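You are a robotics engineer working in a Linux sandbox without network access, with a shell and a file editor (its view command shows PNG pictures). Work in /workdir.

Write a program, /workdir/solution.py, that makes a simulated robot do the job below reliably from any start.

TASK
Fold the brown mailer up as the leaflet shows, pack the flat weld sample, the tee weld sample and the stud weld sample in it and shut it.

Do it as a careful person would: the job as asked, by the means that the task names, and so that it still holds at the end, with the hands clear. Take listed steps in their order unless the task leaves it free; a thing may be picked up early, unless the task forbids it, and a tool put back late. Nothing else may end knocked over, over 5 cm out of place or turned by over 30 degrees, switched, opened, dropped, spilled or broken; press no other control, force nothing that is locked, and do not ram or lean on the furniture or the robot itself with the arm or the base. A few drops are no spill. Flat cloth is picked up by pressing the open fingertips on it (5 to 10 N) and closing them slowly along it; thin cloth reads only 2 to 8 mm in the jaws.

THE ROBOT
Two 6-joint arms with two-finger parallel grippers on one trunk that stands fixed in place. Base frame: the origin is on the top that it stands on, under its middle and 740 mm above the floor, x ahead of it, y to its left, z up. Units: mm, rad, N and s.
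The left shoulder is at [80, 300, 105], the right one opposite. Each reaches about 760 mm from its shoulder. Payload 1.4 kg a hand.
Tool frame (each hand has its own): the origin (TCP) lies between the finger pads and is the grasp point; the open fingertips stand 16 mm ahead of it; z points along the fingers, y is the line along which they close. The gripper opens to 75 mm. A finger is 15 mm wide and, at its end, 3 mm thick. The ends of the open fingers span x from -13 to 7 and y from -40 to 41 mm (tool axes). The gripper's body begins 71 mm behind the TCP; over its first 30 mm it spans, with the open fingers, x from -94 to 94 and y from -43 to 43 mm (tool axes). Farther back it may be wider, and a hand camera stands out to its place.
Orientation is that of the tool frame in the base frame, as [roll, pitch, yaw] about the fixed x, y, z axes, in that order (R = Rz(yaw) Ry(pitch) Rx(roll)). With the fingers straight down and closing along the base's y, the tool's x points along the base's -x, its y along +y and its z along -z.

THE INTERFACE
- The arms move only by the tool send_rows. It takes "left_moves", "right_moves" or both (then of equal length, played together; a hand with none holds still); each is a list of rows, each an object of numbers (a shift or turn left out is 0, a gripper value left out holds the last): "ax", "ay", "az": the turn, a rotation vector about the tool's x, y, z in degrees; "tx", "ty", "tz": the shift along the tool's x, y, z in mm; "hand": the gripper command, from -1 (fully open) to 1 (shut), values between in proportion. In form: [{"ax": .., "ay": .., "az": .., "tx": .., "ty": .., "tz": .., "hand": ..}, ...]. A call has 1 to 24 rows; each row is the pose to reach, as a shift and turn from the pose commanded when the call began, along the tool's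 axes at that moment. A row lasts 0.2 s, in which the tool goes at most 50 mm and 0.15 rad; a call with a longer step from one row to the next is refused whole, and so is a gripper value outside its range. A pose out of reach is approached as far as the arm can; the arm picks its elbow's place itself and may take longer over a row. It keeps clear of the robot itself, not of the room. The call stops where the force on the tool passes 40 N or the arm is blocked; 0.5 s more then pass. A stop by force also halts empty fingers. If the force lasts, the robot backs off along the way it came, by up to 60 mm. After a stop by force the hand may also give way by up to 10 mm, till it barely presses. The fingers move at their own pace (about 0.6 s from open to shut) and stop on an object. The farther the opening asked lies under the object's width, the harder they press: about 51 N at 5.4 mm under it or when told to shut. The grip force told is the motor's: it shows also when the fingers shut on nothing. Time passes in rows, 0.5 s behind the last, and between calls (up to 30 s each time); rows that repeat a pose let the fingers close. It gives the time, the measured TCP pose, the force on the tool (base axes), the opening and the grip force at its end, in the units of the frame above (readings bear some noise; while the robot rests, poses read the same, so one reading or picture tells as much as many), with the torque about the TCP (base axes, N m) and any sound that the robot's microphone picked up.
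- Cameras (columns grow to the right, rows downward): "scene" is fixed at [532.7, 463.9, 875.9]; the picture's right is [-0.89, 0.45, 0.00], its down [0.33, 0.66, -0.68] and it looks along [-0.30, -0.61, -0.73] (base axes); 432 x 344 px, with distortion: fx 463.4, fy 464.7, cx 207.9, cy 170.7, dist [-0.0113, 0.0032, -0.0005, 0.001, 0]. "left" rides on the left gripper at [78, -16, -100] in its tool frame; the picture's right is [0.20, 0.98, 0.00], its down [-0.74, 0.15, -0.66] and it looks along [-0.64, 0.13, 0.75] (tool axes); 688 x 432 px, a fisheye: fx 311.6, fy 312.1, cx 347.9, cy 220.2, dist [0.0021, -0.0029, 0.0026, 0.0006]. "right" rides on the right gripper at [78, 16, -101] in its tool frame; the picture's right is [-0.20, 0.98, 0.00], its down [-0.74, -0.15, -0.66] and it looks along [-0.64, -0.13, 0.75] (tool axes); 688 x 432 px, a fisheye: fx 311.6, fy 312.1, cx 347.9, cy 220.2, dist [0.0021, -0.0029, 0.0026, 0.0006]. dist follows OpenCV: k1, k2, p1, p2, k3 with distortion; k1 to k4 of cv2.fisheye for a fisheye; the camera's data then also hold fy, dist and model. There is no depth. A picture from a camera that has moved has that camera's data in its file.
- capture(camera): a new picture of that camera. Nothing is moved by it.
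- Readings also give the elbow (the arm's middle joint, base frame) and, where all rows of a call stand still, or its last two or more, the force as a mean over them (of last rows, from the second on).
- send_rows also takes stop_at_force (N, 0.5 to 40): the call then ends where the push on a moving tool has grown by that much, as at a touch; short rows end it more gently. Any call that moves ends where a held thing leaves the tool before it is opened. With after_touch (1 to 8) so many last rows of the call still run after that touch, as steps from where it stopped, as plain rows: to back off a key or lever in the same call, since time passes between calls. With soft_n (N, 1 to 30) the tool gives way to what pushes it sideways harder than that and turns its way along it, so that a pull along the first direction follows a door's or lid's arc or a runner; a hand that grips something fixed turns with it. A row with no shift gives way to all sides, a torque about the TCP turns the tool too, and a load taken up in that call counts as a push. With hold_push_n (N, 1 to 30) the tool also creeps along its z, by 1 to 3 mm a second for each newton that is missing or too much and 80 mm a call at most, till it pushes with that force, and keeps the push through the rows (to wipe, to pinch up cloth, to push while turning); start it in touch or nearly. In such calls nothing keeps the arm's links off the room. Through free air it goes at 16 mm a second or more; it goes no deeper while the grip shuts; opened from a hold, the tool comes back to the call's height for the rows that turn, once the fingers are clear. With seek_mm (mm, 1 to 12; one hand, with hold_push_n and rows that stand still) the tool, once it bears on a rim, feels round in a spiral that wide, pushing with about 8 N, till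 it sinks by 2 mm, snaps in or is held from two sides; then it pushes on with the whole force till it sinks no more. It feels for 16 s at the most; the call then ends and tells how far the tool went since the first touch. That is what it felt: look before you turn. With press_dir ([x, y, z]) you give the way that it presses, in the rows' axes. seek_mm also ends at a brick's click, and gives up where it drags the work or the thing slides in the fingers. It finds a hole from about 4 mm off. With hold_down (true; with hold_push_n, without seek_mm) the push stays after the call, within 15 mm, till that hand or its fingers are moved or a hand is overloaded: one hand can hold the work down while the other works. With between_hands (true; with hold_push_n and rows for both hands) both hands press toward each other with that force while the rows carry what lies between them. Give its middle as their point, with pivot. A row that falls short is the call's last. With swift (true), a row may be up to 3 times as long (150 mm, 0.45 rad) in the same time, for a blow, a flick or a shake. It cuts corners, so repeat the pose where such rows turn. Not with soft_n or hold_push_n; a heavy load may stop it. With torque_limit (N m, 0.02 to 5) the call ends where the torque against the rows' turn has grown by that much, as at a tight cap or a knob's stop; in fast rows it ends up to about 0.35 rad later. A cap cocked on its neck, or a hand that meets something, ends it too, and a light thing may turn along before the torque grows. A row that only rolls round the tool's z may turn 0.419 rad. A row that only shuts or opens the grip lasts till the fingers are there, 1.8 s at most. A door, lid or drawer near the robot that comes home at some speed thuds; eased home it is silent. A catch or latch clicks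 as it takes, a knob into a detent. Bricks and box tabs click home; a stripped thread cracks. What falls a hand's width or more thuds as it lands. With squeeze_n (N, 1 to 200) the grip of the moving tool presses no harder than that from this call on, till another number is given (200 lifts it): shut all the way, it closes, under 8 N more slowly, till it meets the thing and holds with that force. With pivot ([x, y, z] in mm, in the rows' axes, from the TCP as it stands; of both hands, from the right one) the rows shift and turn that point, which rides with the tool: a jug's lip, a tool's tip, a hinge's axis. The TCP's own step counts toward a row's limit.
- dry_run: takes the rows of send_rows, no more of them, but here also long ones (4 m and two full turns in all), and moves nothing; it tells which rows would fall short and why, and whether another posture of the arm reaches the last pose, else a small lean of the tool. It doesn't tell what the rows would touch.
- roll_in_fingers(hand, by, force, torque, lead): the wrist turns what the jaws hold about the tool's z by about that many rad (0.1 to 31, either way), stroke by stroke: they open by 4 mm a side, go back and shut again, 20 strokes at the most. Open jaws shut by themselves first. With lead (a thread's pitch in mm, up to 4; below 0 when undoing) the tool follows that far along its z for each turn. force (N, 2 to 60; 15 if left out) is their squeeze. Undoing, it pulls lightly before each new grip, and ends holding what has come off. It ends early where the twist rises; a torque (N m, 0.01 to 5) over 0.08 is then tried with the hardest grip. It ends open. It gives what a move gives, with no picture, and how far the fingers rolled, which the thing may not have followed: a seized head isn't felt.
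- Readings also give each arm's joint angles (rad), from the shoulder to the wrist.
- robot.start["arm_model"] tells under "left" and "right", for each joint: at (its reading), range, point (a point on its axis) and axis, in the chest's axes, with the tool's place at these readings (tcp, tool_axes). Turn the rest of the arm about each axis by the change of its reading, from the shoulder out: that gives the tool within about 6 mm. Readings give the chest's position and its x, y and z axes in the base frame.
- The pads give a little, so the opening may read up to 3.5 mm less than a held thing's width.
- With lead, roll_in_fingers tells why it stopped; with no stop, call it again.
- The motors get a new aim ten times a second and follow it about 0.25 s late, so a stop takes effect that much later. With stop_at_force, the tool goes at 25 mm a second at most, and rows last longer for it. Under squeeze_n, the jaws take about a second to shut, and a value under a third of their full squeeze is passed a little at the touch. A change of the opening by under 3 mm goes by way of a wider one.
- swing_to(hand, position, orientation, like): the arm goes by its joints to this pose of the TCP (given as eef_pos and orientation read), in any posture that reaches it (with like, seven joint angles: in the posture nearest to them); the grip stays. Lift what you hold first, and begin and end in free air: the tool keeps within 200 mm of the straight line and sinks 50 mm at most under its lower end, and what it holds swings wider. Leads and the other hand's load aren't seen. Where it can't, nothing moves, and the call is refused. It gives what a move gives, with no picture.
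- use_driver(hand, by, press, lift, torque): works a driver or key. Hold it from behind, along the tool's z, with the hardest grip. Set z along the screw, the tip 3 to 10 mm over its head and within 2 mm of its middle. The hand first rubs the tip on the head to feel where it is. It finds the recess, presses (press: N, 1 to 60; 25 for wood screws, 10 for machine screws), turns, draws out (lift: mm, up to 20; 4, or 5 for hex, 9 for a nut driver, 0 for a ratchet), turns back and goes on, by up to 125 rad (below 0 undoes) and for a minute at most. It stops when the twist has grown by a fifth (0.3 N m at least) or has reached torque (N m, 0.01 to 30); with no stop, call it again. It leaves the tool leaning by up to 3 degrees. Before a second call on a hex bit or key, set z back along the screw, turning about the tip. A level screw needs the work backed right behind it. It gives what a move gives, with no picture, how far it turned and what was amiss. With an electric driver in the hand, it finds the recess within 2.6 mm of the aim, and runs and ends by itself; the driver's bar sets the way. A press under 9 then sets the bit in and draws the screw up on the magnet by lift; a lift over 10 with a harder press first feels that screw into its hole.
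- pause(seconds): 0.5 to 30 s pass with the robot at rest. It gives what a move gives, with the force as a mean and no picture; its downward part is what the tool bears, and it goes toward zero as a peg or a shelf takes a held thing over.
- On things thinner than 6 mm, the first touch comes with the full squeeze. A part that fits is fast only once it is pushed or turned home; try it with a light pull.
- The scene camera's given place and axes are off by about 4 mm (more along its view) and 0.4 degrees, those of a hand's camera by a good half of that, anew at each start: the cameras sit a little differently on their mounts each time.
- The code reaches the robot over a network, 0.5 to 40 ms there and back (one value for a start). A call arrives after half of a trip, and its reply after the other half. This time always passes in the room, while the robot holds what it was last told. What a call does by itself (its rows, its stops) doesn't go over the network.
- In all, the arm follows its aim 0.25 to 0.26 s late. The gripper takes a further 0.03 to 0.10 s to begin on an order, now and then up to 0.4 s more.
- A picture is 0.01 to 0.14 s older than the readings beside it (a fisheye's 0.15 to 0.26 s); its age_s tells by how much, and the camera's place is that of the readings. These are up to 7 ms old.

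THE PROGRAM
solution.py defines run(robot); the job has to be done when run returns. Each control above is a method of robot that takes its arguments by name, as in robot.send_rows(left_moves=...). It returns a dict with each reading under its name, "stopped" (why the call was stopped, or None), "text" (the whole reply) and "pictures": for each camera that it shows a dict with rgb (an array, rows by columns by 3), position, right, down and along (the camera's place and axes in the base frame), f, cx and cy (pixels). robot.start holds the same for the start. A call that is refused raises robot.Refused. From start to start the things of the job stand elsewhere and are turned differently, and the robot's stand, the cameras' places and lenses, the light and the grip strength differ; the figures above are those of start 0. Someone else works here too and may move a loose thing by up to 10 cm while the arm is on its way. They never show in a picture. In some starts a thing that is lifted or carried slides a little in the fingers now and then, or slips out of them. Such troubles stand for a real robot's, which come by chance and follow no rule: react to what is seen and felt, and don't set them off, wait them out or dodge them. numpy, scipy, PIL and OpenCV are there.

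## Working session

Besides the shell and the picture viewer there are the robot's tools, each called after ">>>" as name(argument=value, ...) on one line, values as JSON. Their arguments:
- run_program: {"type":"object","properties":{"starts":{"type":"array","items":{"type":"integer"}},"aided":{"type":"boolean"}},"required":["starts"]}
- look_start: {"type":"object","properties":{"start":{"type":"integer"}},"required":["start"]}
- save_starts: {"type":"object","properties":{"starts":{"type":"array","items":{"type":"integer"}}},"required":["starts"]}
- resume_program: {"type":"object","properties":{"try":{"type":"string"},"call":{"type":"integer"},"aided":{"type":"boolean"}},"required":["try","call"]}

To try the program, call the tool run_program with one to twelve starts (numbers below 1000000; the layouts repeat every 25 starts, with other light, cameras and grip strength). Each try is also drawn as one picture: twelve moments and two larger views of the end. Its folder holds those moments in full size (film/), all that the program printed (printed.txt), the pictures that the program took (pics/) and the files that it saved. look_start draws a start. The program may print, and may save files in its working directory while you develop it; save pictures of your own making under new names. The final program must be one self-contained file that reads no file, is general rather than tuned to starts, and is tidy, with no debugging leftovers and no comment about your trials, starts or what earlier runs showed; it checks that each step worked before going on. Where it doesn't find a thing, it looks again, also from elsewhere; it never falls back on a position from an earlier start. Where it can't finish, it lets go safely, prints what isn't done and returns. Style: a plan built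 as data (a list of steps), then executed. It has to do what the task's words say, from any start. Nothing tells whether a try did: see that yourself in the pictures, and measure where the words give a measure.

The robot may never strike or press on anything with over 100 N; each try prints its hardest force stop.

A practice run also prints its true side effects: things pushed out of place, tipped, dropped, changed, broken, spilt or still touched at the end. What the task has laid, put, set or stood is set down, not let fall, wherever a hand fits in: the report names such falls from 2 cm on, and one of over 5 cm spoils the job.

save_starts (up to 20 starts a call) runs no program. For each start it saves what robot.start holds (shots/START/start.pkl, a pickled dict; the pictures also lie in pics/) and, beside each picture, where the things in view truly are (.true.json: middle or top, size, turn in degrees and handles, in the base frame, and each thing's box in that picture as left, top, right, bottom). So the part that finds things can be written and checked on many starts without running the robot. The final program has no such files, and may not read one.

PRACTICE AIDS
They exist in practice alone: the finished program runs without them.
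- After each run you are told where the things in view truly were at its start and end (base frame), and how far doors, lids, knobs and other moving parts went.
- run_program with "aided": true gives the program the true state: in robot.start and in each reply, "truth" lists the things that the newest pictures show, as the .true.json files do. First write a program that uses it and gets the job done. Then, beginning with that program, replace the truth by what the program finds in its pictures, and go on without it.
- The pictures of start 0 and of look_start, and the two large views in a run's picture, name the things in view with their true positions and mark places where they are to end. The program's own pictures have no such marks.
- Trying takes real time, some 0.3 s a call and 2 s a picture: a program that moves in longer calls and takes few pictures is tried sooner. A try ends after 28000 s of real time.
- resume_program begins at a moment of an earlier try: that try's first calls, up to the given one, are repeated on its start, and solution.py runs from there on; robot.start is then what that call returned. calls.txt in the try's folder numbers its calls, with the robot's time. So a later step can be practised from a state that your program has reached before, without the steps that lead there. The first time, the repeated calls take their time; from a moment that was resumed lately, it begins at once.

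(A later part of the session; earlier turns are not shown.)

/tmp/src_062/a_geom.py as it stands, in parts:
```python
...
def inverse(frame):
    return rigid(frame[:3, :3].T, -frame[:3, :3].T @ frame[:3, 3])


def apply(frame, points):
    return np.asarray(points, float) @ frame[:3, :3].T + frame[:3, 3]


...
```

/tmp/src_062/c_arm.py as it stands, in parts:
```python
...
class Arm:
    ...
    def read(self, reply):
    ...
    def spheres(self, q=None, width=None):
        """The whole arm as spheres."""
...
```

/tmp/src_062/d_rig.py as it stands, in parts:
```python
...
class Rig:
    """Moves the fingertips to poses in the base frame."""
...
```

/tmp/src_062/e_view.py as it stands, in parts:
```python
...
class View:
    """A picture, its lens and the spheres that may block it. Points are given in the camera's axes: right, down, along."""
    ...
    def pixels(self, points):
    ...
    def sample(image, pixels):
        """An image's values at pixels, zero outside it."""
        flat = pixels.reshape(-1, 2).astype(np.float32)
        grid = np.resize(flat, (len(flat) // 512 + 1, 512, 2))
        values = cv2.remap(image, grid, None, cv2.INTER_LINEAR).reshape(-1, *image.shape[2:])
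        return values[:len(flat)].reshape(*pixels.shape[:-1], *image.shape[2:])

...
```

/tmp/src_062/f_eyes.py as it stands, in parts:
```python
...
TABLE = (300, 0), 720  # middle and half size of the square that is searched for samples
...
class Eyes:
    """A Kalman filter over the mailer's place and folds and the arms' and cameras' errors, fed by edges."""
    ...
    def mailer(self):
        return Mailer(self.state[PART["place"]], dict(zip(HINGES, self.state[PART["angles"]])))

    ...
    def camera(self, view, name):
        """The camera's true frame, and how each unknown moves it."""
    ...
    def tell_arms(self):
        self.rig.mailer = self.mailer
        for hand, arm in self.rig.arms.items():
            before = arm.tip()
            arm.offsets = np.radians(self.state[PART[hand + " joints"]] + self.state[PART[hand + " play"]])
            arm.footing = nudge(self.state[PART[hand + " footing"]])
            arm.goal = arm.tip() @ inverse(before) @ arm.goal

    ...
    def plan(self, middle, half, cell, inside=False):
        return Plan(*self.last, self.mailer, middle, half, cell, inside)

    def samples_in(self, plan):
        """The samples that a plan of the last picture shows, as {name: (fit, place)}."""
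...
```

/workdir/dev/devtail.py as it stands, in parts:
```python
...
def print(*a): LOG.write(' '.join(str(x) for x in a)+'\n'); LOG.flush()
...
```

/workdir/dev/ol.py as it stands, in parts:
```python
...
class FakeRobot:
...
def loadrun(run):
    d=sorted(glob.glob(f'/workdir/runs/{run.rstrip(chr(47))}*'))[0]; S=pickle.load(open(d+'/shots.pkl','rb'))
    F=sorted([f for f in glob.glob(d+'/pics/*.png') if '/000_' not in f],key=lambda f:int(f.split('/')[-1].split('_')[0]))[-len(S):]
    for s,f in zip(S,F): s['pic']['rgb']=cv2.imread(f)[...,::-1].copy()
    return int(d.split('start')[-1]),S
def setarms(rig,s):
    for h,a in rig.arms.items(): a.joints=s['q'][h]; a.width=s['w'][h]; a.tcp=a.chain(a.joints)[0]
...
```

```bash
cd /workdir; cat dev/devtail.py; cat dev/mk2; cat /tmp/e1.py; cat dev/L; cat dev/s; cat dev/ol.py; cat dev/fake2
```

```text
# ================= DEV =================
import pickle, os
np.set_printoptions(suppress=True, precision=1, linewidth=200)
LOG=open('log.txt','w')
def print(*a): LOG.write(' '.join(str(x) for x in a)+'\n'); LOG.flush()
NAMES={'front wall':'front','back wall':'back','lid':'lid','tuck flap':'tuck'}
for _s,_n in(('+','right'),('-','left')): NAMES.update({f'{_n} lid wing':'wing'+_s,f'{_n} back ear':'back ear'+_s,f'{_n} front ear':'front ear'+_s,f'{_n} outer wall':'outer'+_s,f'{_n} wall top':'top'+_s,f'{_n} inner wall':'inner'+_s})
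CAL={3:dict(right=[0.37,-0.35,1.4,-0.36,0.23,0.03],left=[-1.03,1.58,-1.44,4.2,3.87,0.97])}
class Dev: truth=Mailer(); things={}; seen=set(); shots=[]; marks=[]; calls=0; clock=0; shown={}; V=1; loud=0; tilt=0; z=2
def note_truth(r):
    if 'truth' not in r: return
    Dev.seen=set()
    place,angles=Dev.truth.place,Dev.truth.angles
    for t in r['truth']:
        n=t['name'].replace('brown mailer ',''); Dev.things[n]=t
        if n in NAMES: angles[NAMES[n]]=t['now']; Dev.seen.add(NAMES[n])
        if n=='brown mailer': place=np.array([*t['centre'][:2],t['yaw']],float); Dev.tilt=t['tilt']; Dev.z=t['centre'][2]; Dev.seen.add('floor')
    Dev.truth=Mailer(place,angles)
def changes():
    out=[]; p=Dev.truth.place; o=Dev.shown.get('p')
    if o is None or np.hypot(*(p-o)[:2])>1.5 or abs(p[2]-o[2])>1.5: Dev.shown['p']=p.copy(); out.append('M%d,%d,%d'%tuple(p))
    if Dev.tilt>1 or Dev.z>3: out.append(f't{Dev.tilt}z{Dev.z:.0f}')
    for n,a in Dev.truth.angles.items():
        if abs(a-Dev.shown.get(n,0))>1.9: Dev.shown[n]=a; out.append(f"{n.replace('front ear','fe').replace('back ear','be')}={a:.0f}")
    for n in('flat','tee','stud'):
        t=Dev.things.get(n+' weld sample')
        if t:
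            c=np.array(t['centre']); k=apply(inverse(Dev.truth.frame),c); inside=max(abs(k[0])-80,abs(k[1])-52)<0; c=k if inside else c
            if np.linalg.norm(c-Dev.shown.setdefault(n,c))>3: Dev.shown[n]=c; out.append('%s%s%s/%d/t%d'%(n,'@' if inside else ':',I(c),wrap(t['yaw']-inside*p[2]),t['tilt']))
    return ' '.join(out)
def I(v): return ','.join('%d'%round(x) for x in v)
_take=Rig.take
def take(s,r):
    Dev.reply=r; Dev.calls+=1; Dev.clock=r['clock']; note_truth(r); n=len(s.sounds); _take(s,r)
    odd=[(k,v) for k,v in r.items() if not k.startswith(('left_','right_','chest','clock','text','stopped','truth','pictures','stops so')) and 'allow a turn' not in k]
    if odd: print('  ',odd)
    return r
Rig.take=take
_send=Rig.send
def send(s,hand,frames,width=None,**o):
    a=s.arms[hand]; g=a.goal; stop=_send(s,hand,frames,width,**o); M=inverse(Dev.truth.frame); c=changes()
    gap=clearance(s.arms['left'].spheres(),s.arms['right'].spheres())
    if Dev.V>1 or c or Dev.loud or stop or gap<10: print(Dev.calls,hand[0],I(apply(M,g[:3,3])),'e',I(M[:3,:3]@(a.tip()[:3,3]-g[:3,3])),'F',I(M[:3,:3]@a.force),'w%.1f/%d'%(a.width,Dev.reply[hand+'_finger_force']),c,'GAP%d'%gap if gap<10 else '',('STOP '+stop[:90]) if stop else '')
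    return stop
Rig.send=send
_wait=Rig.wait
def wait(s,t): _wait(s,t); c=changes(); c and print(Dev.calls,'wait',c)
Rig.wait=wait
def mark(job,label):
    rig=job.rig; label and print('==',Dev.calls,label,'t=%.0f'%Dev.clock)
    Dev.marks.append(dict(calls=Dev.calls,clock=Dev.clock,label=label,arms={h:dict(a.__dict__) for h,a in rig.arms.items()},push=dict(rig.push),eyes={k:v for k,v in job.eyes.__dict__.items() if k not in('rig','last')},job={k:v for k,v in job.__dict__.items() if k not in('rig','eyes')},truth=(Dev.truth.place.copy(),dict(Dev.truth.angles)),things=dict(Dev.things)))
    m=Dev.marks[-1]; m['eyes']['table']=m['eyes']['table'].astype(np.int8)
    with open('marks.pkl','ab') as f: pickle.dump(m,f)
    Dev.marks[:]=[dict(label=label or '')]
def marks_of(run):
    with open(f'/workdir/runs/{run}/marks.pkl','rb') as f:
        while f.peek(1):
            m=pickle.load(f); m['eyes']['table']=m['eyes']['table'].astype(float); yield m
def begin(robot,run=None):
    import glob
    if run: robot.start.setdefault('arm_model',pickle.load(open('/workdir/shots/%d/start.pkl'%(int(run.split('start')[1])%25),'rb'))['arm_model'])
    note_truth(robot.start); job=Dev.job=Job(robot)
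    if run:
        m=[m for m in marks_of(run) if m['clock']<robot.start['clock']+.3][-1]
        for h,a in job.rig.arms.items(): a.__dict__.update(m['arms'][h])
        job.rig.push=m['push']; job.eyes.__dict__.update(m['eyes']); job.__dict__.update(m['job']); Dev.calls=m['calls']; Dev.truth=Mailer(*m['truth']); Dev.things=m['things']; note_truth(robot.start); Dev.clock=m['clock']; changes(); job.rig.mailer=job.mailer
    return job
def do(job,steps):
    try:
        for s in steps: getattr(job,s[0])(*s[1:]); mark(job,s[:3])
    except Trouble as e: print('TROUBLE',e); mark(job,'trouble')
_recover=Job.recover
def recover(s,c): print('TROUBLE recover'); mark(s,None); _recover(s,c); mark(s,'recovered')
Job.recover=recover
def plan(job,first=0,last=99):
    for k,step in list(enumerate(PLAN))[first:last]:
        try: ok=carry_out(job,*step)
        except Exception:
            import traceback; print('TROUBLE CRASH',traceback.format_exc()); ok=False
        if not ok: mark(job,'GAVE UP %d'%k); return False
        mark(job,'%d %s'%(k,step[0]))
    return True
_in=Eyes.samples_in
def samples_in(s,p):
    f=_in(s,p); out=''
    for n,(fit,pl) in f.items():
        k=Dev.things.get(n+' weld sample')
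        out+=' %s %.2f'%(n,fit)+(' d'+I([pl[0]-k['centre'][0],pl[1]-k['centre'][1],wrap(pl[2]-k['yaw']-(90 if n=='tee' else 0),PERIOD[n])]) if k else '')
    print(Dev.calls,'samples',out); return f
Eyes.samples_in=samples_in
def etake(s,cam):
    rig=s.rig; rig.wait(0.5); s.age(cam); r=rig.robot.capture(camera=cam); Dev.calls+=1; note_truth(r); v=View(r['pictures'][cam],rig.spheres()); s.warm[cam]=max(v.warm,s.warm.get(cam,0)); v.warm=max(v.warm,s.warm[cam]-0.03)
    Dev.shots.append(dict(call=Dev.calls,cam=cam,pic={k:v for k,v in r['pictures'][cam].items() if k!='rgb'},q={h:a.joints.copy() for h,a in rig.arms.items()},w={h:a.width for h,a in rig.arms.items()},truth=(Dev.truth.place.copy(),dict(Dev.truth.angles)),seen=set(Dev.seen),things=dict(Dev.things),prior=(s.state.copy(),s.doubt.copy())))
    pickle.dump(Dev.shots,open('shots.pkl','wb')); return v
Eyes.take=etake
_look=Eyes.look
def look(s,cam,*a,**k):
    ok=_look(s,cam,*a,**k); m=s.mailer; T=Dev.truth; Dev.shots[-1]['post']=(s.state.copy(),ok)
    bad=' '.join('%s:%.0f/%.0f'%(n,m.angles[n],T.angles[n]) for n in HINGES if n in Dev.seen and abs(m.angles[n]-T.angles[n])>2.5)
    d=m.place-T.place; d[2]=wrap(d[2])
    print(Dev.calls,'look',cam[0],'' if ok else 'FAILED','s%d'%s.support,'d',I(d),bad,changes()); mark(Dev.job,None); return ok
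Eyes.look=look

def which(robot): 
    S=[pickle.load(open('/workdir/shots/%d/start.pkl'%n,'rb')) for n in range(25)]
    return min(range(25),key=lambda n:sum(np.abs(np.subtract(S[n][k],robot.start[k])).sum() for k in('left_eef_pos','right_eef_pos')))

def replay(job,step,n=1):
    """the first n calls of a step were already made in the resumed try"""
    rig=job.rig; real=rig.robot; left=[n]
    class Stub:
        def send_rows(s,**k):
            if not left[0]: raise StopIteration
            left[0]-=1; return real.start
    rig.robot=Stub()
    try: getattr(job,step[0])(*step[1:])
    except StopIteration: pass
    rig.robot=real
    for a in rig.arms.values(): a.goal=a.tip(a.solve(a.commanded,a.joints)[0]); print('# sync',np.round(apart(a.commanded,a.tcp),1))

import time
_route=Rig.route
def route(s,hand,last,over,width):
    t=time.process_time(); w=_route(s,hand,last,over,width); t=time.process_time()-t
    o=np.vstack([POLE,s.arms[other(hand)].spheres()]); m=min(s.margin(hand,q,width,o) for q in w)
    if t>1.5 or m<8: print('# route',hand[0],len(w),'rows margin %d, %.1fs'%(m,t))
    return w
Rig.route=route

def _loud(name):
    f=getattr(Job,name)
    def g(*a):
        print('--',Dev.calls,name); Dev.loud=1
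        try: return f(*a)
        finally: Dev.loud=0
    setattr(Job,name,g)
for _n in('roll_in','lower_lid','press_lid'): _loud(_n)
#!/bin/bash
# mk2 [cheat] < experiment : solution.py = src + dev tail + experiment
cd /workdir; cat src/[a-y]_*.py dev/devtail.py $([ -n "$1" ] && echo dev/cheat.py) - > solution.py; python3 -m py_compile solution.py
def run(robot):
    job=begin(robot)
    if not plan(job):
        with suppress(Exception): job.stand_clear()
#!/bin/bash
# L run start from to [width]
awk -v a=$3 -v b=$4 '{n=($1=="=="?$2:$1)+0; if(n>0)c=n} c>=a&&c<=b' /workdir/runs/$1_start$2/log.txt | sed 's/  */ /g' | grep -vE "^[0-9]+ wait t[0-9]+z[0-9]+$" | cut -c1-${5:-130}
#!/bin/bash
# s [pattern-from] : summary of the newest runs, and the tail of each log
n=$(ls /workdir/runs | tail -1 | cut -c1-3)
for d in /workdir/runs/${n}_*; do echo "--- $(basename $d)"; if [ -n "$1" ]; then tail -$1 $d/log.txt | sed 's/  */ /g' | cut -c1-150; else grep -E "^==|TROUB|STOP|FAILED|GAP" $d/log.txt | sed 's/  */ /g'| cut -c1-120; fi; tail -6 $d/printed.txt; done
# offline helpers
import glob,pickle,json,time,sys
exec(''.join(open(f).read() for f in sorted(glob.glob('/workdir/src/[a-y]_*.py'))))
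np.set_printoptions(suppress=True,precision=1,linewidth=200)
class FakeRobot:
    def __init__(s,start): s.start=pickle.load(open(f'/workdir/shots/{start%25}/start.pkl','rb'))
def truth0(start):
    T={}
    for f in glob.glob(f'/workdir/shots/{start}/pics/*.true.json'):
        t=json.load(open(f)); t=t if isinstance(t,list) else t['things']
        T.update({x['name']:x for x in t})
    return T
def draw(eyes,view,name):
    im=np.ascontiguousarray(view.rgb[...,::-1].astype(np.uint8)); e=eyes.edges(view,name)
    if len(e.at):
        o,s=eyes.matches(view,e,1.5*e.noise+.6)
        for a,f,c in zip(e.at,s.max(1)>0,e.cut): cv2.circle(im,tuple(int(v) for v in np.round(a*8)),7,((0,255,0) if c else (255,200,0)) if f else (0,0,255),-1,cv2.LINE_AA,3)
    return im
def grid(ims,c,s=1):
    ims=[cv2.resize(i,None,fx=s,fy=s,interpolation=cv2.INTER_AREA) for i in ims]; H=max(i.shape[0] for i in ims); W=max(i.shape[1] for i in ims); out=np.zeros((H*-(-len(ims)//c),W*c,3),np.uint8)
    for k,i in enumerate(ims): out[k//c*H:k//c*H+i.shape[0],k%c*W:k%c*W+i.shape[1]]=i
    cv2.imwrite('/tmp/m.png',out)
def loadrun(run):
    d=sorted(glob.glob(f'/workdir/runs/{run.rstrip(chr(47))}*'))[0]; S=pickle.load(open(d+'/shots.pkl','rb'))
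    F=sorted([f for f in glob.glob(d+'/pics/*.png') if '/000_' not in f],key=lambda f:int(f.split('/')[-1].split('_')[0]))[-len(S):]
    for s,f in zip(S,F): s['pic']['rgb']=cv2.imread(f)[...,::-1].copy()
    return int(d.split('start')[-1]),S
def setarms(rig,s):
    for h,a in rig.arms.items(): a.joints=s['q'][h]; a.width=s['w'][h]; a.tcp=a.chain(a.joints)[0]
def marks(run):
    with open(glob.glob(f'/workdir/runs/{run}*')[0]+'/marks.pkl','rb') as f:
        while f.peek(1):
            m=pickle.load(f); m['eyes']['table']=m['eyes']['table'].astype(float); yield m
def jobat(run,call):
    st=int(run.split('start')[1]); job=Job(FakeRobot(st)); m=[m for m in marks(run) if m['calls']<=call][-1]
    for h,a in job.rig.arms.items(): a.__dict__.update(m['arms'][h])
    job.eyes.__dict__.update(m['eyes']); job.rig.mailer=job.mailer; return job
#!/usr/bin/env python3
# fake2 start [run call]: offline pass of solution.py with a perfect robot and blind eyes; prints margins per step
import sys,os,pickle,json,glob,numpy as np
os.makedirs('/tmp/fake',exist_ok=True); os.chdir('/tmp/fake')
G={'__name__':'x'}; exec(compile(open('/workdir/solution.py').read(),'solution.py','exec'),G); globals().update({k:v for k,v in G.items() if k not in('print','__name__')})
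n=int(sys.argv[1]); st=pickle.load(open(f'/workdir/shots/{n%25}/start.pkl','rb')); T={}
for f in glob.glob(f'/workdir/shots/{n%25}/pics/*.true.json'):
    t=json.load(open(f)); T.update({x['name']:x for x in (t if isinstance(t,list) else t['things'])})
st['truth']=list(T.values())
class R:
    Refused=Exception
    def __init__(s):
        s.start=st; s.a={h:Arm(st,h) for h in HANDS}; s.clock=0; s.pics=0; s.reset()
        if len(sys.argv)>2:
            m=[m for m in pickle.load(open(glob.glob(f'/workdir/runs/{sys.argv[2]}*/marks.pkl')[0],'rb')) if m['calls']==int(sys.argv[3])][-1]
            for h in HANDS: s.a[h].__dict__.update(m['arms'][h])
            s.clock=m['clock']; s.start=dict(st,**s.reply()); s.start.pop('truth')
    def reset(s): s.w=dict(gap=999,pole=999,table=999,short=0)
    def reply(s):
        r=dict(clock=s.clock,stopped=None,text='')
        for h,a in s.a.items():
            q=np.zeros(7); q[JOINTS]=a.joints; t=a.chain(a.joints)[0]
            r.update({h+'_eef_pos':t[:3,3],h+'_orientation':Rotation.from_matrix(t[:3,:3]).as_euler('xyz'),h+'_joint angles':q,h+'_width':a.width,h+'_contact_force':np.zeros(3),h+'_wrist_torque':np.zeros(3),h+'_finger_force':50*(a.width<=MINW[0]+.01 and a.width>1)})
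        return r
    def send_rows(s,left_moves=None,right_moves=None,**o):
        M={h:m for h,m in(('left',left_moves),('right',right_moves)) if m}; c0={h:s.a[h].commanded for h in M}
        for i in range(len(list(M.values())[0])):
            for h in M:
                a=s.a[h]; m=M[h][i]; t=c0[h]@rigid(rotation(np.radians([m['ax'],m['ay'],m['az']])),[m['tx'],m['ty'],m['tz']]); d=apart(a.commanded,t); assert d[0]<=50 and d[1]<8.59,d
                a.commanded=t; q=a.solve(t,a.joints)[0]; a.joints=np.clip(q,a.range[:,0],a.range[:,1]); s.w['short']=max(s.w['short'],np.degrees(abs(q-a.joints).max()))
                if 'hand' in m: a.width=max(MINW[0]*(a.width>=MINW[0]),37.5*(1-m['hand']))+(9 if 14==o.get('squeeze_n') else 0)
                a.offsets=JOB[0].rig.arms[h].offsets; S=a.spheres(); s.w['pole']=min(s.w['pole'],clearance(S,POLE)); Z=S[:-2][S[:-2,3]>7]; s.w['table']=min(s.w['table'],(Z[:,2]-Z[:,3]).min())
            s.w['gap']=min(s.w['gap'],clearance(s.a['left'].spheres(),s.a['right'].spheres())); s.clock+=.2
        s.clock+=.5; return s.reply()
    def pause(s,seconds): s.clock+=seconds; return s.reply()
    def capture(s,camera): s.pics+=1; return dict(pictures=st['pictures'])
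MINW=[2.5]
def withw(name,w):
    f=getattr(Job,name,None)
    def g(*a):
        MINW[0]=w; r=f(*a); MINW[0]=2.5; return r
    if f: setattr(Job,name,g)
withw('roll_in',9); withw('pinch_side',9)
_pick=Job.pick
def pick(s,hand,name): MINW[0]=SAMPLES[name][0]-1; return _pick(s,hand,name)
Job.pick=pick
_sd=Job.set_down
def sd(s,hand,name,goal):
    _sd(s,hand,name,goal); MINW[0]=2.5
Job.set_down=sd
def places(s):
    out={}
    for k in SAMPLES:
        t=T.get(k+' weld sample',dict(centre=[150,600],yaw=0)); out[k]=(1,s.sample(k) or (*t['centre'][:2],t['yaw']+(90 if k=='tee' else 0)))
    return out
Eyes.samples_in=lambda s,p:places(s); Eyes.plan=lambda *a:None; Eyes.glance=lambda *a:None; Eyes.sample_inside=lambda s,k:None
def note(s):
    s.table[:]=-1; s.table[(-100+420)//5:(320+420)//5,(-700+720)//5:((435 if n%25 in(11,17,23) else 700)+720)//5]=1
    s.table[(15+420)//5:(110+420)//5,(190+720)//5:(410+720)//5]=-1
    for k,v in places(s).items(): s.sightings[k]=[v]
Eyes.note_table=note; Eyes.unaimed=lambda *a:False
_seat=Job.seat
def seat(s,*a): _seat(s,*a); s.rig.sounds.append('click')
Job.seat=seat
_cw=Job.curl_wing
def cw(s,h,side): _cw(s,h,side); s.eyes.expect('wing'+side,89,1); s.eyes.tell_arms()
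Job.curl_wing=cw
_ee=Eyes.expect_either; NL=[0]
def ee(s,*c):
    if 'lid' in c[0]:
        NL[0]+=1; c=[c[0] if NL[0]<=2*int(os.environ.get('RETRY',0)) else c[2] if NL[0]==2+2*int(os.environ.get('RETRY',0)) else c[1]]
    _ee(s,*(c[::-1] if len(c[0])==3 and 'lid' not in c[0] else c)); s.cases=[]
Eyes.expect_either=ee
JOB=[]; _init=Job.__init__
def init(s,r): _init(s,r); JOB.append(s)
Job.__init__=init; r=R()
def look(s,cam,*a,**k): r.pics+=1; Dev.truth=s.mailer; s.tell_arms(); return True
def locate(s,*a): s.state[:3]=Dev.truth.place; return True
Eyes.look=look; Eyes.locate=locate; Eyes.fit=lambda *a:True
_prise=Job.prise
Job.prise=lambda *a:_prise(*a)*0+(20 if a[4]<4 else 36)
if len(sys.argv)==2: Eyes.see_fingers=lambda *a:None
_mark=G['mark']
def mark(job,label): print(Dev.calls,label,'t=%.0f pics=%d'%(r.clock,r.pics),{k:round(v) for k,v in r.w.items()}); r.reset()
G['mark']=mark; G['print']=lambda *a:print(*a) if str(a[0]).startswith(('TROU','#','Try')) else None
G['FAKE']=1; G['run'](r)
```

```bash
cd /workdir; pkill -f mon.txt; cat dev/ed.py; cat > /tmp/w1.py <<'EOF'
exec(open('/workdir/dev/ol.py').read())
run=sys.argv[1]
st,S=loadrun(run); rig=Rig(FakeRobot(st)); eyes=Eyes(rig); W={}
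for s in S:
    setarms(rig,s); eyes.state,eyes.doubt=map(np.copy,s['prior']); 
    v=View(s['pic'],rig.spheres()); cam=s['cam']
    if eyes.mailer.angles['front']<5: W[cam]=max(v.warm,W.get(cam,0))
    if 'post' in s or cam=='scene': continue
    w0=v.warm; v.warm=np.clip(v.warm,W[cam]-0.03,W[cam])
    eyes.tell_arms(); v.blockers=rig.spheres(); eyes.last=v,eyes.camera(v,cam)[0]
    f=eyes.samples_in(eyes.plan(*TABLE,5)); out=''
    for n,(fit,pl) in f.items():
        k=s['things'].get(n+' weld sample')
        out+=' %s %.2f'%(n,fit)+(' d%d,%d'%(pl[0]-k['centre'][0],pl[1]-k['centre'][1]) if k else '')
    print(s['call'],cam[0],'w%.2f/%.2f'%(w0,W[cam]),out)
EOF
for n in 0 5 7 12 17; do python3 /tmp/w1.py 062_start$n > /tmp/w1_$n.txt 2>&1 & done; wait; for n in 0 5 7 12 17; do echo "-- $n"; head -16 /tmp/w1_$n.txt; done
```

```text
def sub(f,a,b):
    f='/workdir/src/'+f; s=open(f).read(); assert s.count(a)==1,(f,a,s.count(a)); open(f,'w').write(s.replace(a,b))
def cut(f,a,b,new):
    f='/workdir/src/'+f; s=open(f).read(); i=s.index(a); j=s.index(b,i) if b else len(s); open(f,'w').write(s[:i]+new+s[j:])
-- 0
30 l w0.17/0.22  flat 0.56 d-151,333
34 r w0.21/0.22 
38 r w0.21/0.22  flat 0.90 d2,0 stud 0.77 d0,2
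56 l w0.18/0.22  tee 0.60 d-1,4
60 r w0.21/0.22 
64 l w0.15/0.22  flat 0.61 d-291,938
68 r w0.19/0.22  flat 0.89 d-6,-3 tee 0.53 d-234,-545
71 l w0.11/0.22 
74 r w0.19/0.22  flat 0.68 d-527,-161
78 l w0.19/0.22  tee 0.69 d0,3 stud 0.85 d0,0
82 l w0.20/0.22  tee 0.81 d-3,1
101 l w0.20/0.22  stud 0.76 d0,-1
646 r w0.19/0.22  flat 0.92 d-2,-1
668 l w0.20/0.22  tee 0.78 d1,1 flat 0.57 d-89,427
672 r w0.23/0.22  tee 0.54 d-360,-460
676 l w0.15/0.22  tee 0.56 d0,2 stud 0.62 d-5,2
-- 5
35 l w0.20/0.21  tee 0.81 d-5,2
39 r w0.17/0.23  flat 0.60 d-2,-996 tee 0.51 d788,-988
43 l w0.21/0.21  tee 0.48 d-154,-433
46 r w0.19/0.23  tee 0.48 d-167,-448
50 l w0.18/0.21  tee 0.82 d-3,-1 flat 0.66 d-2,0
54 r w0.13/0.23  flat 0.61 d-377,-998
57 l w0.18/0.21  flat 0.82 d-5,1 stud 0.83 d-5,2
641 l w0.18/0.21  flat 0.84 d0,0 tee 0.64 d25,208
666 l w0.19/0.21  tee 0.66 d1,-1
691 l w0.19/0.21  stud 0.75 d2,-1
695 r w0.10/0.23  tee 0.49 d379,-687
699 l w0.22/0.21  tee 0.52 d-507,-85
704 r w0.24/0.23  tee 0.51 d-520,-18
708 l w0.18/0.21  stud 0.57 d-1,1
711 r w0.14/0.23 
714 l w0.17/0.21 
-- 7
32 l w0.25/0.25  stud 0.76 d1,1 tee 0.60 d0,2
36 r w0.21/0.26  flat 0.61 d124,-1118 tee 0.51 d631,-1061
39 l w0.25/0.25  tee 0.49 d-130,-455
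42 r w0.22/0.26 
46 l w0.23/0.25  stud 0.85 d2,0 tee 0.75 d1,2
50 r w0.20/0.26  flat 0.62 d-276,-1119
53 l w0.22/0.25  flat 0.76 d-1,-2 stud 0.69 d0,1
629 l w0.23/0.25  flat 0.86 d1,1 tee 0.66 d-1,2
633 r w0.13/0.26  tee 0.48 d458,-1179
637 l w0.27/0.25  tee 0.46 d-459,-499
642 r w0.28/0.26  flat 0.54 d-220,-696 tee 0.47 d-405,-572
646 l w0.22/0.25  flat 0.57 d17,23 tee 0.61 d0,2
649 r w0.17/0.26 
652 l w0.21/0.25 
655 r w0.19/0.26  tee 0.52 d544,-1063
658 l w0.29/0.25 
-- 12
29 l w0.22/0.24  flat 0.85 d1,0 tee 0.46 d345,46
47 l w0.20/0.24  flat 0.90 d2,3
51 l w0.21/0.24  flat 0.86 d0,0 tee 0.79 d1,0
70 l w0.22/0.24  stud 0.74 d0,1 flat 0.61 d-460,54 tee 0.49 d193,-513
634 l w0.21/0.24  flat 0.88 d0,0 tee 0.75 d2,0
659 l w0.21/0.24  tee 0.57 d2,0 stud 0.55 d-179,-87 flat 0.54 d34,526
663 r w0.14/0.20  tee 0.49 d-326,-1037
668 l w0.21/0.24  flat 0.55 d-401,60
672 r w0.17/0.20  tee 0.49 d-343,-401
676 l w0.20/0.24  stud 0.84 d3,0 tee 0.63 d0,2 flat 0.56 d-254,568
680 r w0.14/0.20  tee 0.48 d-335,-1061 flat 0.50 d-299,-576
683 l w0.18/0.24  tee 0.57 d-133,130 flat 0.51 d-203,624
686 r w0.11/0.20  flat 0.61 d-650,-676
690 l w0.24/0.24  tee 0.49 d-449,-447 flat 0.60 d-402,67
695 r w0.22/0.20  tee 0.55 d-504,-468 flat 0.64 d4,6
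699 l w0.20/0.24  tee 0.83 d0,2 flat 0.52 d-184,643
-- 17
30 r w0.18/0.20  flat 0.94 d2,0 tee 0.50 d95,-419
48 l w0.20/0.24 
52 r w0.20/0.20 
55 l w0.20/0.24  stud 0.70 d-1,8 tee 0.51 d-410,-106
59 r w0.20/0.20 
63 l w0.18/0.24  flat 0.61 d-299,1061
67 r w0.20/0.20  tee 0.53 d-606,-490
70 l w0.14/0.24 
73 r w0.18/0.20  flat 0.88 d-2,-3
77 l w0.21/0.24  tee 0.82 d3,0
81 l w0.20/0.24  tee 0.69 d-1,0 flat 0.59 d77,1054
99 r w0.18/0.20  tee 0.54 d-452,-418
103 l w0.18/0.24  tee 0.72 d-10,2
106 r w0.20/0.20  flat 0.87 d-1,-2
109 l w0.18/0.24  tee 0.81 d-2,0 flat 0.56 d98,1060
112 r w0.19/0.20 
```

```bash
cd /workdir; cat > /tmp/w2.py <<'EOF'
exec(open('/workdir/dev/ol.py').read())
ims=[]
for run,call,name in (('062_start12',659,'tee'),('062_start5',666,'tee'),('062_start7',629,'tee'),('062_start5',708,'stud')):
    st,S=loadrun(run); rig=Rig(FakeRobot(st)); eyes=Eyes(rig); W={}
    for s in S:
        eyes.state,eyes.doubt=map(np.copy,s['prior']); cam=s['cam']
        if eyes.mailer.angles['front']<5: W[cam]=max(View(s['pic']).warm,W.get(cam,0))
        if s['call']!=call: continue
        setarms(rig,s); eyes.tell_arms(); v=View(s['pic'],rig.spheres()); v.warm=np.clip(v.warm,W[cam]-0.03,W[cam]); eyes.last=v,eyes.camera(v,cam)[0]
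        c=s['things'][name+' weld sample']['centre']; p=eyes.plan(c,100,1)
        g=lambda a:cv2.resize(cv2.cvtColor(np.uint8(255*np.clip(a,0,1)),cv2.COLOR_GRAY2BGR),(300,300))
        rgb=cv2.resize(np.uint8(v.sample(v.rgb,v.pixels(apply(inverse(eyes.last[1]),p.ground))))[...,::-1],(300,300))
        ims.append(np.hstack([cv2.resize(s['pic']['rgb'][...,::-1],(478,300)),rgb,g(p.metal),g(p.odd)]))
cv2.imwrite('/tmp/m.png',np.vstack(ims))
EOF
python3 /tmp/w2.py
```

```text
(no output)
```

View /tmp/m.png

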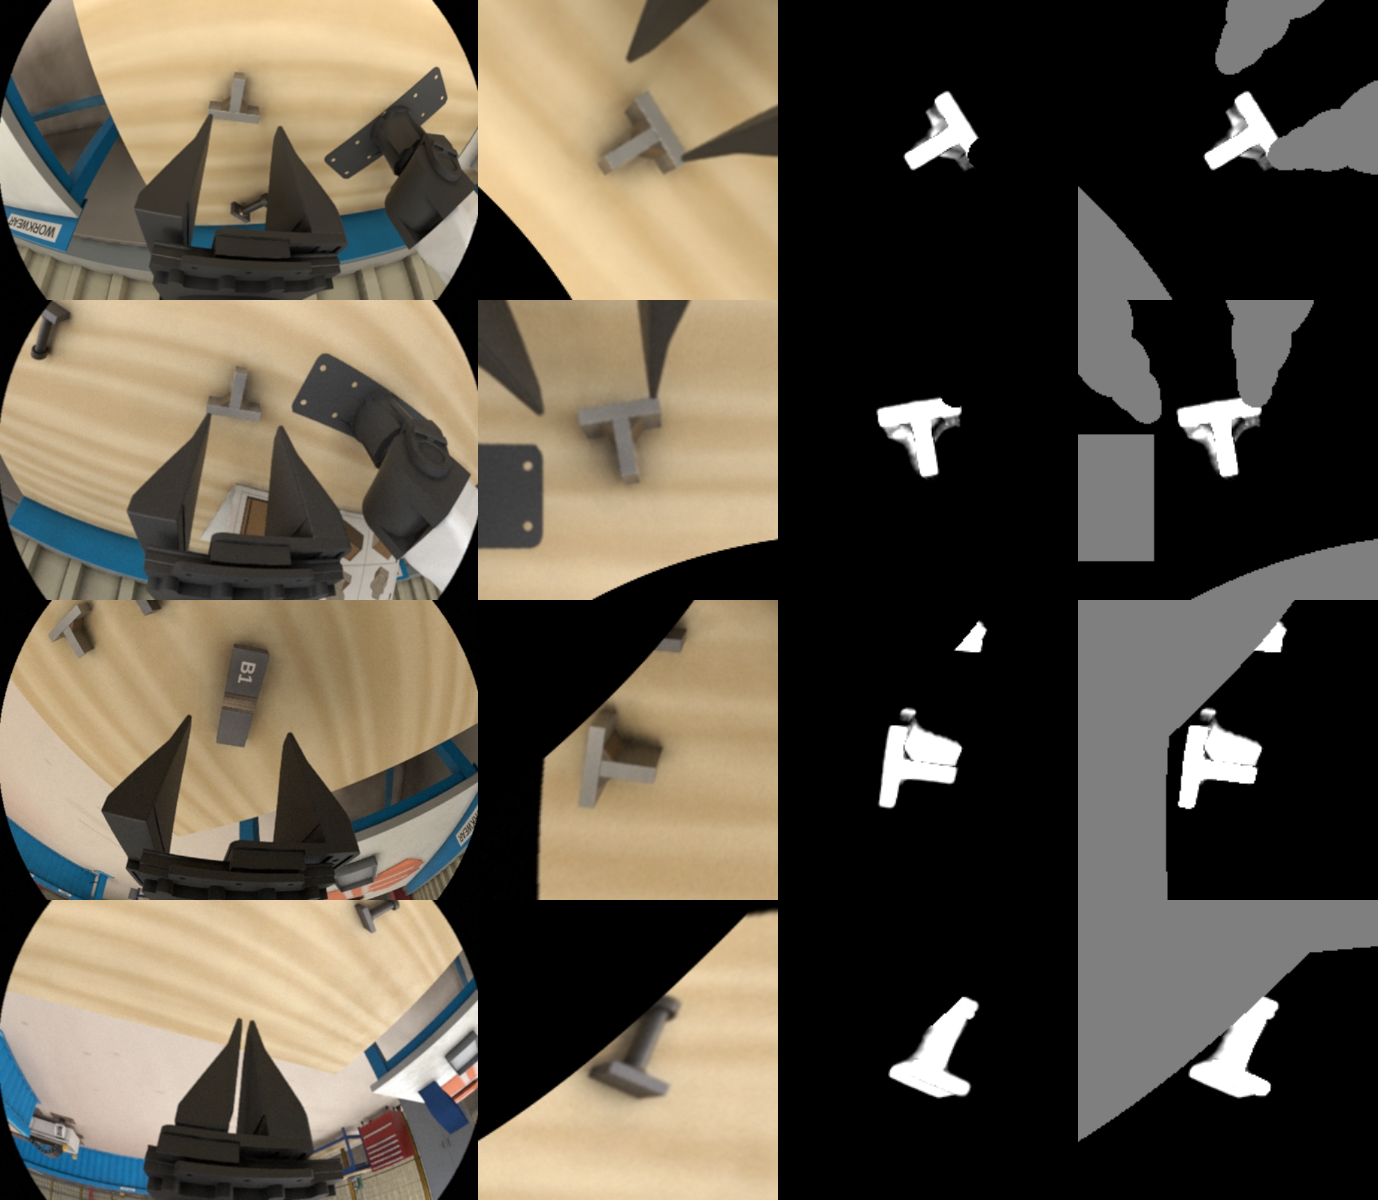

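```bash
cd /workdir; nproc; for n in 0 1 3 24; do echo "--- $n"; awk '/^-- .* roll_in/{c++} c==1' runs/062_start$n/log.txt | sed 's/  */ /g' | cut -c1-140 | head -42; done
```

```text
2
--- 0
-- 469 roll_in
470 l -111,-10,135 e 2,3,1 F 2,-8,-3 w0.0/39 
471 l -136,-8,135 e -1,-3,-3 F -2,5,2 w57.4/0 
472 l -136,-8,73 e 0,-4,0 F 1,0,3 w57.4/0 
473 l -136,-8,73 e -1,1,-1 F 0,1,2 w57.4/0 
474 l -70,-7,49 e 0,0,-1 F -3,2,0 w55.9/0 outer-=89 top-=52 inner-=45 
475 l -65,-1,30 e 0,3,2 F -2,-4,1 w56.3/0 top-=64 inner-=55 
476 l -67,0,22 e 0,4,2 F -1,-2,-1 w48.4/0 top-=72 inner-=63 
477 l -67,0,22 e 0,3,1 F -1,-6,0 w48.4/1 
478 l -67,0,22 e -1,3,1 F 0,3,2 w48.4/1 
479 l -67,0,22 e -1,3,1 F 1,-2,-1 w48.4/0 
481 r 90,25,32 e -1,-1,-2 F 1,-4,19 w2.2/50 M266,-25,-127 fe-=90 inner-=107 
482 l -85,2,13 e 1,-1,0 F -2,-6,0 w9.2/5 
482 l -85,2,13 e 1,-1,0 F -2,-6,0 w9.2/5 
483 l -85,2,13 e 1,-1,0 F -2,-6,1 w8.6/50 
485 l -84,2,11 e -1,-1,0 F -1,-1,20 w8.6/51 
486 l -84,2,11 e -1,-7,-6 F -1,0,7 w9.2/5 top-=74 
487 l -85,-6,5 e 1,1,1 F -2,-6,0 w9.2/4 
488 l -82,2,13 e 0,-8,-4 F 0,6,0 w14.3/0 inner-=105 
489 l -67,2,22 e -1,-6,-3 F 0,-3,2 w48.4/0 
490 l -67,2,22 e 0,-4,-2 F -1,-1,4 w48.4/0 
491 l -67,2,22 e 0,-2,-2 F -1,1,1 w48.4/0 
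492 l -67,2,22 e 1,-2,-2 F 0,1,-3 w48.4/1 
493 l -86,3,13 e 2,-1,0 F -3,-7,0 w9.5/5 
494 l -86,2,13 e 2,0,0 F -2,-8,-1 w8.6/50 
496 l -83,3,11 e -1,-1,-1 F -2,-10,18 w8.6/49 
497 l -83,3,11 e -1,-5,-6 F 0,3,9 w9.5/4 
498 l -84,-2,5 e 1,1,1 F -1,-4,3 w9.2/5 
499 l -82,2,13 e 0,1,-1 F 1,-1,-4 w14.3/0 
500 l -67,2,22 e -1,3,3 F -1,0,2 w48.4/0 
501 l -67,2,22 e 0,3,2 F -2,0,4 w48.4/0 
502 l -67,2,22 e 1,3,2 F -1,2,2 w48.4/0 
503 l -67,2,22 e 0,3,1 F 0,-1,3 w48.4/0 
504 l -85,1,13 e 1,3,1 F -3,-6,0 w9.2/11 top-=77 inner-=103 
505 l -85,1,13 e 1,3,0 F -3,-8,1 w8.6/50 
507 l -84,4,11 e -2,-2,-1 F -1,-3,21 w8.6/50 
508 l -84,4,11 e -1,-7,-7 F -1,-5,10 w9.2/7 
509 l -85,-3,4 e 0,1,1 F 0,-4,6 w9.2/7 
510 l -82,1,13 e 0,-2,-4 F 0,3,-4 w14.3/0 
511 l -73,-7,37 e -1,0,-3 F 0,2,-2 w38.1/0 
512 l -96,-42,86 e 1,4,-1 F 2,0,-2 w37.8/0 
514 look l s140 d -2,2,0 top+:-3/1 inner+:46/42 
--- 1
-- 523 roll_in
524 l -110,-8,135 e -6,-3,-1 F 3,-6,-3 w0.0/39 
525 l -137,-4,135 e -6,-8,-4 F -3,5,1 w56.8/0 
526 l -137,-4,75 e -4,-9,0 F 1,-1,2 w56.8/0 outer-=52 
527 l -137,-4,75 e -2,-1,-1 F 0,-3,1 w56.8/0 
528 l -137,-4,75 e 0,1,1 F 3,-5,0 w56.8/0 
529 l -70,-5,49 e 0,1,1 F -4,5,0 w56.0/0 outer-=90 top-=51 inner-=42 
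530 l -65,1,30 e -1,3,4 F -2,-2,2 w58.0/4 top-=65 inner-=54 
531 l -67,2,22 e 0,3,4 F -2,-6,-1 w48.0/1 top-=72 inner-=61 
532 l -67,2,22 e 0,3,3 F -3,-2,3 w47.8/1 
533 l -67,2,22 e 0,3,2 F -2,-5,1 w47.8/1 
534 l -67,2,22 e 0,3,2 F -2,-2,2 w47.8/1 
536 r 93,25,32 e -3,-2,-3 F 0,-4,19 w2.2/59 M265,-18,-125 fe-=90 top-=75 inner-=105 
537 l -85,5,13 e 4,2,-1 F -4,-4,0 w13.0/1 
537 l -85,5,13 e 4,2,-1 F -4,-4,0 w13.0/1 
538 l -85,5,13 e 2,2,-1 F -3,0,1 w8.4/59 
540 l -82,4,10 e 1,-1,-2 F -10,-6,19 w8.8/59 top-=77 
541 l -83,6,10 e 1,-5,-6 F -6,-5,13 w9.2/25 
542 l -82,-1,5 e 0,2,1 F -13,-10,5 w9.8/29 inner-=102 
543 l -82,2,13 e 2,-4,-4 F 0,6,0 w14.0/0 
544 l -68,2,22 e 2,-1,-4 F -2,0,3 w48.0/0 
545 l -68,2,22 e 1,-1,-4 F 0,6,-1 w48.0/1 
546 l -68,2,22 e 1,-1,-1 F -1,4,-1 w48.0/1 
547 l -86,4,13 e 4,-2,0 F -4,-7,0 w9.6/7 M265,-20,-125 
548 l -86,4,13 e 4,-2,0 F -2,-1,0 w8.6/57 
550 l -83,1,11 e 0,-1,0 F -1,-1,14 w8.6/56 
551 l -83,1,11 e 0,-9,-6 F -1,3,6 w8.8/32 
552 l -83,-7,5 e 0,1,1 F -3,8,0 w8.8/32 
553 l -84,3,13 e 2,-4,-2 F 0,-3,-3 w14.0/0 inner-=101 
554 l -69,3,22 e 1,0,2 F -1,0,2 w48.0/0 
555 l -69,3,22 e 1,1,1 F -1,-1,4 w48.0/0 
556 l -86,4,13 e 4,1,0 F -3,-4,0 w9.2/15 be+=81 top-=79 
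557 l -86,4,13 e 4,1,1 F -2,-7,0 w8.6/59 
559 l -83,5,11 e 0,-2,-1 F 0,-2,20 w8.6/58 
560 l -83,5,11 e 0,-7,-6 F -3,-3,9 w8.8/31 
561 l -82,-3,5 e 0,1,1 F 0,4,7 w8.8/31 
562 l -84,3,13 e 2,-1,-2 F 1,3,-3 w14.0/0 
563 l -74,-5,37 e 1,2,0 F 0,5,0 w37.6/0 
564 l -98,-40,86 e 3,8,2 F 2,0,-3 w37.6/0 
566 look l s165 d -1,2,1 top+:-3/1 inner+:42/38 
567 l -99,-40,110 e 3,3,0 F 0,0,-3 w37.6/0 back=91 
# route l 14 rows margin 6, 0.0s
--- 3
-- 470 roll_in
471 l -111,-8,135 e 0,2,-2 F 0,0,-3 w0.0/44 
472 l -137,-6,135 e -1,-1,-3 F -3,4,1 w57.2/0 
473 l -137,-6,77 e 2,-6,0 F 0,-1,3 w57.2/0 
474 l -137,-6,77 e -2,1,-1 F 2,-1,0 w57.2/0 
475 l -137,-6,77 e -1,1,-1 F 3,-2,0 w57.2/0 
476 l -70,-5,49 e 0,2,1 F -4,3,0 w56.1/1 outer-=90 top-=55 inner-=39 
477 l -65,0,30 e -1,4,0 F -1,-4,1 w56.0/1 top-=68 inner-=55 
478 l -67,2,22 e -1,4,0 F -2,3,2 w48.2/3 be+=80 top-=74 inner-=62 
479 l -67,2,22 e 0,4,0 F 0,1,-2 w48.0/1 
480 l -67,2,22 e -1,4,1 F -1,-1,-3 w48.0/1 
481 l -66,3,22 e 0,3,1 F -2,0,-3 w48.0/1 
482 l -85,6,13 e 2,1,1 F -3,-5,1 w9.3/6 M262,-14,-125 fe-=90 top-=70 inner-=110 
483 l -85,6,13 e 1,1,1 F -2,-5,2 w8.5/58 
485 l -84,6,11 e 0,-3,-1 F -3,-6,16 w8.4/57 
486 l -84,6,11 e 0,-11,-7 F 0,-2,11 w8.7/30 
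487 l -84,-5,4 e 0,1,1 F -2,-2,1 w8.7/29 
488 l -83,6,13 e -1,-7,-4 F 0,-3,-2 w14.7/0 inner-=108 
489 l -68,4,22 e -2,-6,-2 F 0,-4,2 w47.9/1 outer-=86 top-=57 inner-=83 
490 l -68,4,22 e -1,-5,-3 F -1,-5,2 w47.9/0 
491 l -68,4,22 e -1,-4,-2 F 0,-8,-1 w48.0/1 
492 l -68,4,22 e -1,-2,-1 F -1,2,0 w48.0/0 
493 l -85,6,13 e 2,-1,-1 F -4,-8,1 w9.4/6 outer-=90 top-=66 inner-=114 
494 l -85,6,13 e 2,-1,-1 F -1,-6,1 w8.5/56 
496 l -84,5,10 e 0,-2,-1 F -1,-4,18 w8.5/56 
497 l -84,5,10 e 1,-7,-5 F -2,2,9 w9.0/20 
498 l -83,-3,5 e 0,2,1 F -2,0,2 w8.9/20 top-=68 
499 l -82,5,13 e 1,-1,-3 F -1,-1,-5 w14.2/1 inner-=108 
500 l -68,4,22 e -1,5,3 F 0,1,3 w48.3/0 outer-=85 top-=55 inner-=81 
501 l -68,4,22 e 0,5,3 F -1,0,4 w48.3/0 
502 l -68,4,22 e 0,4,2 F -1,-5,2 w48.3/0 
503 l -68,4,22 e 0,4,2 F -1,-4,0 w48.4/1 
504 l -87,8,13 e 4,0,1 F -3,-3,1 w9.6/4 be+=83 outer-=90 top-=62 inner-=117 
505 l -87,8,13 e 3,0,1 F -2,-6,2 w8.5/57 
507 l -83,9,11 e 0,-2,-1 F 0,-3,19 w8.4/56 
508 l -84,8,11 e 1,-10,-7 F -2,-3,10 w9.2/9 top-=67 inner-=113 
509 l -83,-2,4 e 0,1,1 F -4,-6,4 w9.2/9 
510 l -84,7,13 e 1,-8,-5 F 2,6,-1 w14.3/0 inner-=108 
511 l -74,-1,37 e 0,-3,-4 F -1,3,-1 w37.4/1 outer-=86 top-=54 inner-=86 
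512 l -100,-34,86 e 5,1,0 F 1,0,-3 w37.2/0 M260,-14,-124 outer-=52 top-=47 inner-=70 
514 look l s41 d 0,1,0 back ear+:77/83 top-:52/47 inner-:65/70 back=92
--- 24
-- 485 roll_in
486 l -111,-8,135 e 1,3,-2 F 0,1,-3 w0.0/33 
487 l -140,-5,135 e -1,-2,-3 F -4,5,2 w56.7/0 
488 l -140,-5,78 e 1,-4,-1 F 1,0,2 w56.7/0 outer-=52 
489 l -140,-5,78 e -1,1,-2 F -2,4,1 w56.7/0 
490 l -140,-5,78 e -1,2,-2 F 1,0,-2 w56.7/0 
491 l -140,-5,78 e -1,1,0 F 0,2,-4 w56.7/0 
492 l -71,-7,49 e 1,-1,1 F -5,4,0 w55.9/0 wing-=-2 be-=90 outer-=89 top-=56 inner-=36 
493 l -65,-1,30 e 0,1,6 F -2,-6,2 w56.1/0 top-=65 inner-=51 
494 l -67,1,22 e -1,2,3 F -3,-6,0 w46.0/1 top-=68 inner-=67 
495 l -67,1,22 e 0,2,2 F -1,-5,2 w48.1/0 top-=71 inner-=64 
496 l -67,1,22 e 0,1,1 F -3,3,4 w48.1/1 
498 r 92,19,32 e -3,2,-1 F 2,-1,17 w2.1/60 be+=83 fe-=90 inner-=111 
499 l -85,4,13 e 1,1,1 F 0,4,3 w9.2/7 
499 l -85,4,13 e 1,1,1 F 0,4,3 w9.2/7 
500 l -85,2,13 e 1,1,1 F -2,-6,1 w8.4/59 
502 l -83,2,12 e 0,-2,0 F -1,0,20 w8.4/59 
503 l -84,3,12 e 0,-8,-7 F -1,-3,5 w8.5/51 
504 l -83,-6,5 e -1,1,1 F 0,4,4 w22.3/0 inner-=107 
505 l -82,1,13 e -1,-5,-4 F 0,-1,0 w14.5/1 
506 l -68,2,22 e 0,-3,-2 F -1,6,1 w48.0/0 outer-=86 top-=56 inner-=83 
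507 l -68,2,22 e -1,-3,-2 F 0,-2,2 w48.0/0 
508 l -68,2,22 e -1,-2,-2 F 0,-5,-1 w48.0/1 
509 l -67,1,22 e -1,-2,-2 F 0,3,1 w48.0/0 
510 l -86,4,13 e 3,-3,-1 F -4,-10,2 w9.2/17 M265,-24,-123 outer-=90 top-=70 inner-=110 
511 l -86,3,13 e 1,-2,-1 F 0,-6,2 w8.7/59 
513 l -84,2,10 e -1,-2,0 F 1,-3,22 w8.7/60 
514 l -84,2,10 e 2,-6,-6 F 0,1,12 w9.8/21 
515 l -82,-4,4 e -1,1,1 F 0,-1,4 w9.4/20 
516 l -82,4,13 e 0,-4,-3 F 0,1,-5 w14.5/1 top-=69 inner-=106 
517 l -68,3,22 e -1,4,2 F 0,0,2 w47.7/0 back=91 top-=67 inner-=73 
518 l -68,3,22 e 1,3,1 F -1,1,3 w47.7/0 
519 l -68,3,22 e 1,3,1 F -2,5,0 w47.7/0 inner-=71 
520 l -68,3,22 e 0,3,1 F -1,-4,-1 w47.7/0 
521 l -86,4,13 e 3,0,2 F -3,-6,2 w9.2/16 top-=70 inner-=110 
522 l -86,4,13 e 3,0,2 F -1,-7,3 w8.5/59 
524 l -84,4,12 e -1,-1,0 F 3,-1,19 w8.5/60 
525 l -84,4,12 e -1,-1,0 F 2,-2,19 w8.5/60 
526 l -85,3,12 e 0,2,2 F -1,-8,1 w8.5/60 
527 l -84,4,13 e 1,-2,-1 F 3,4,1 w14.7/0 inner-=106 
528 l -74,-4,37 e 0,-3,-2 F 1,6,0 w37.8/0 top-=66 inner-=73 
529 l -99,-39,86 e 1,3,0 F 1,0,-4 w37.8/0 wing-=0 inner-=71 
```

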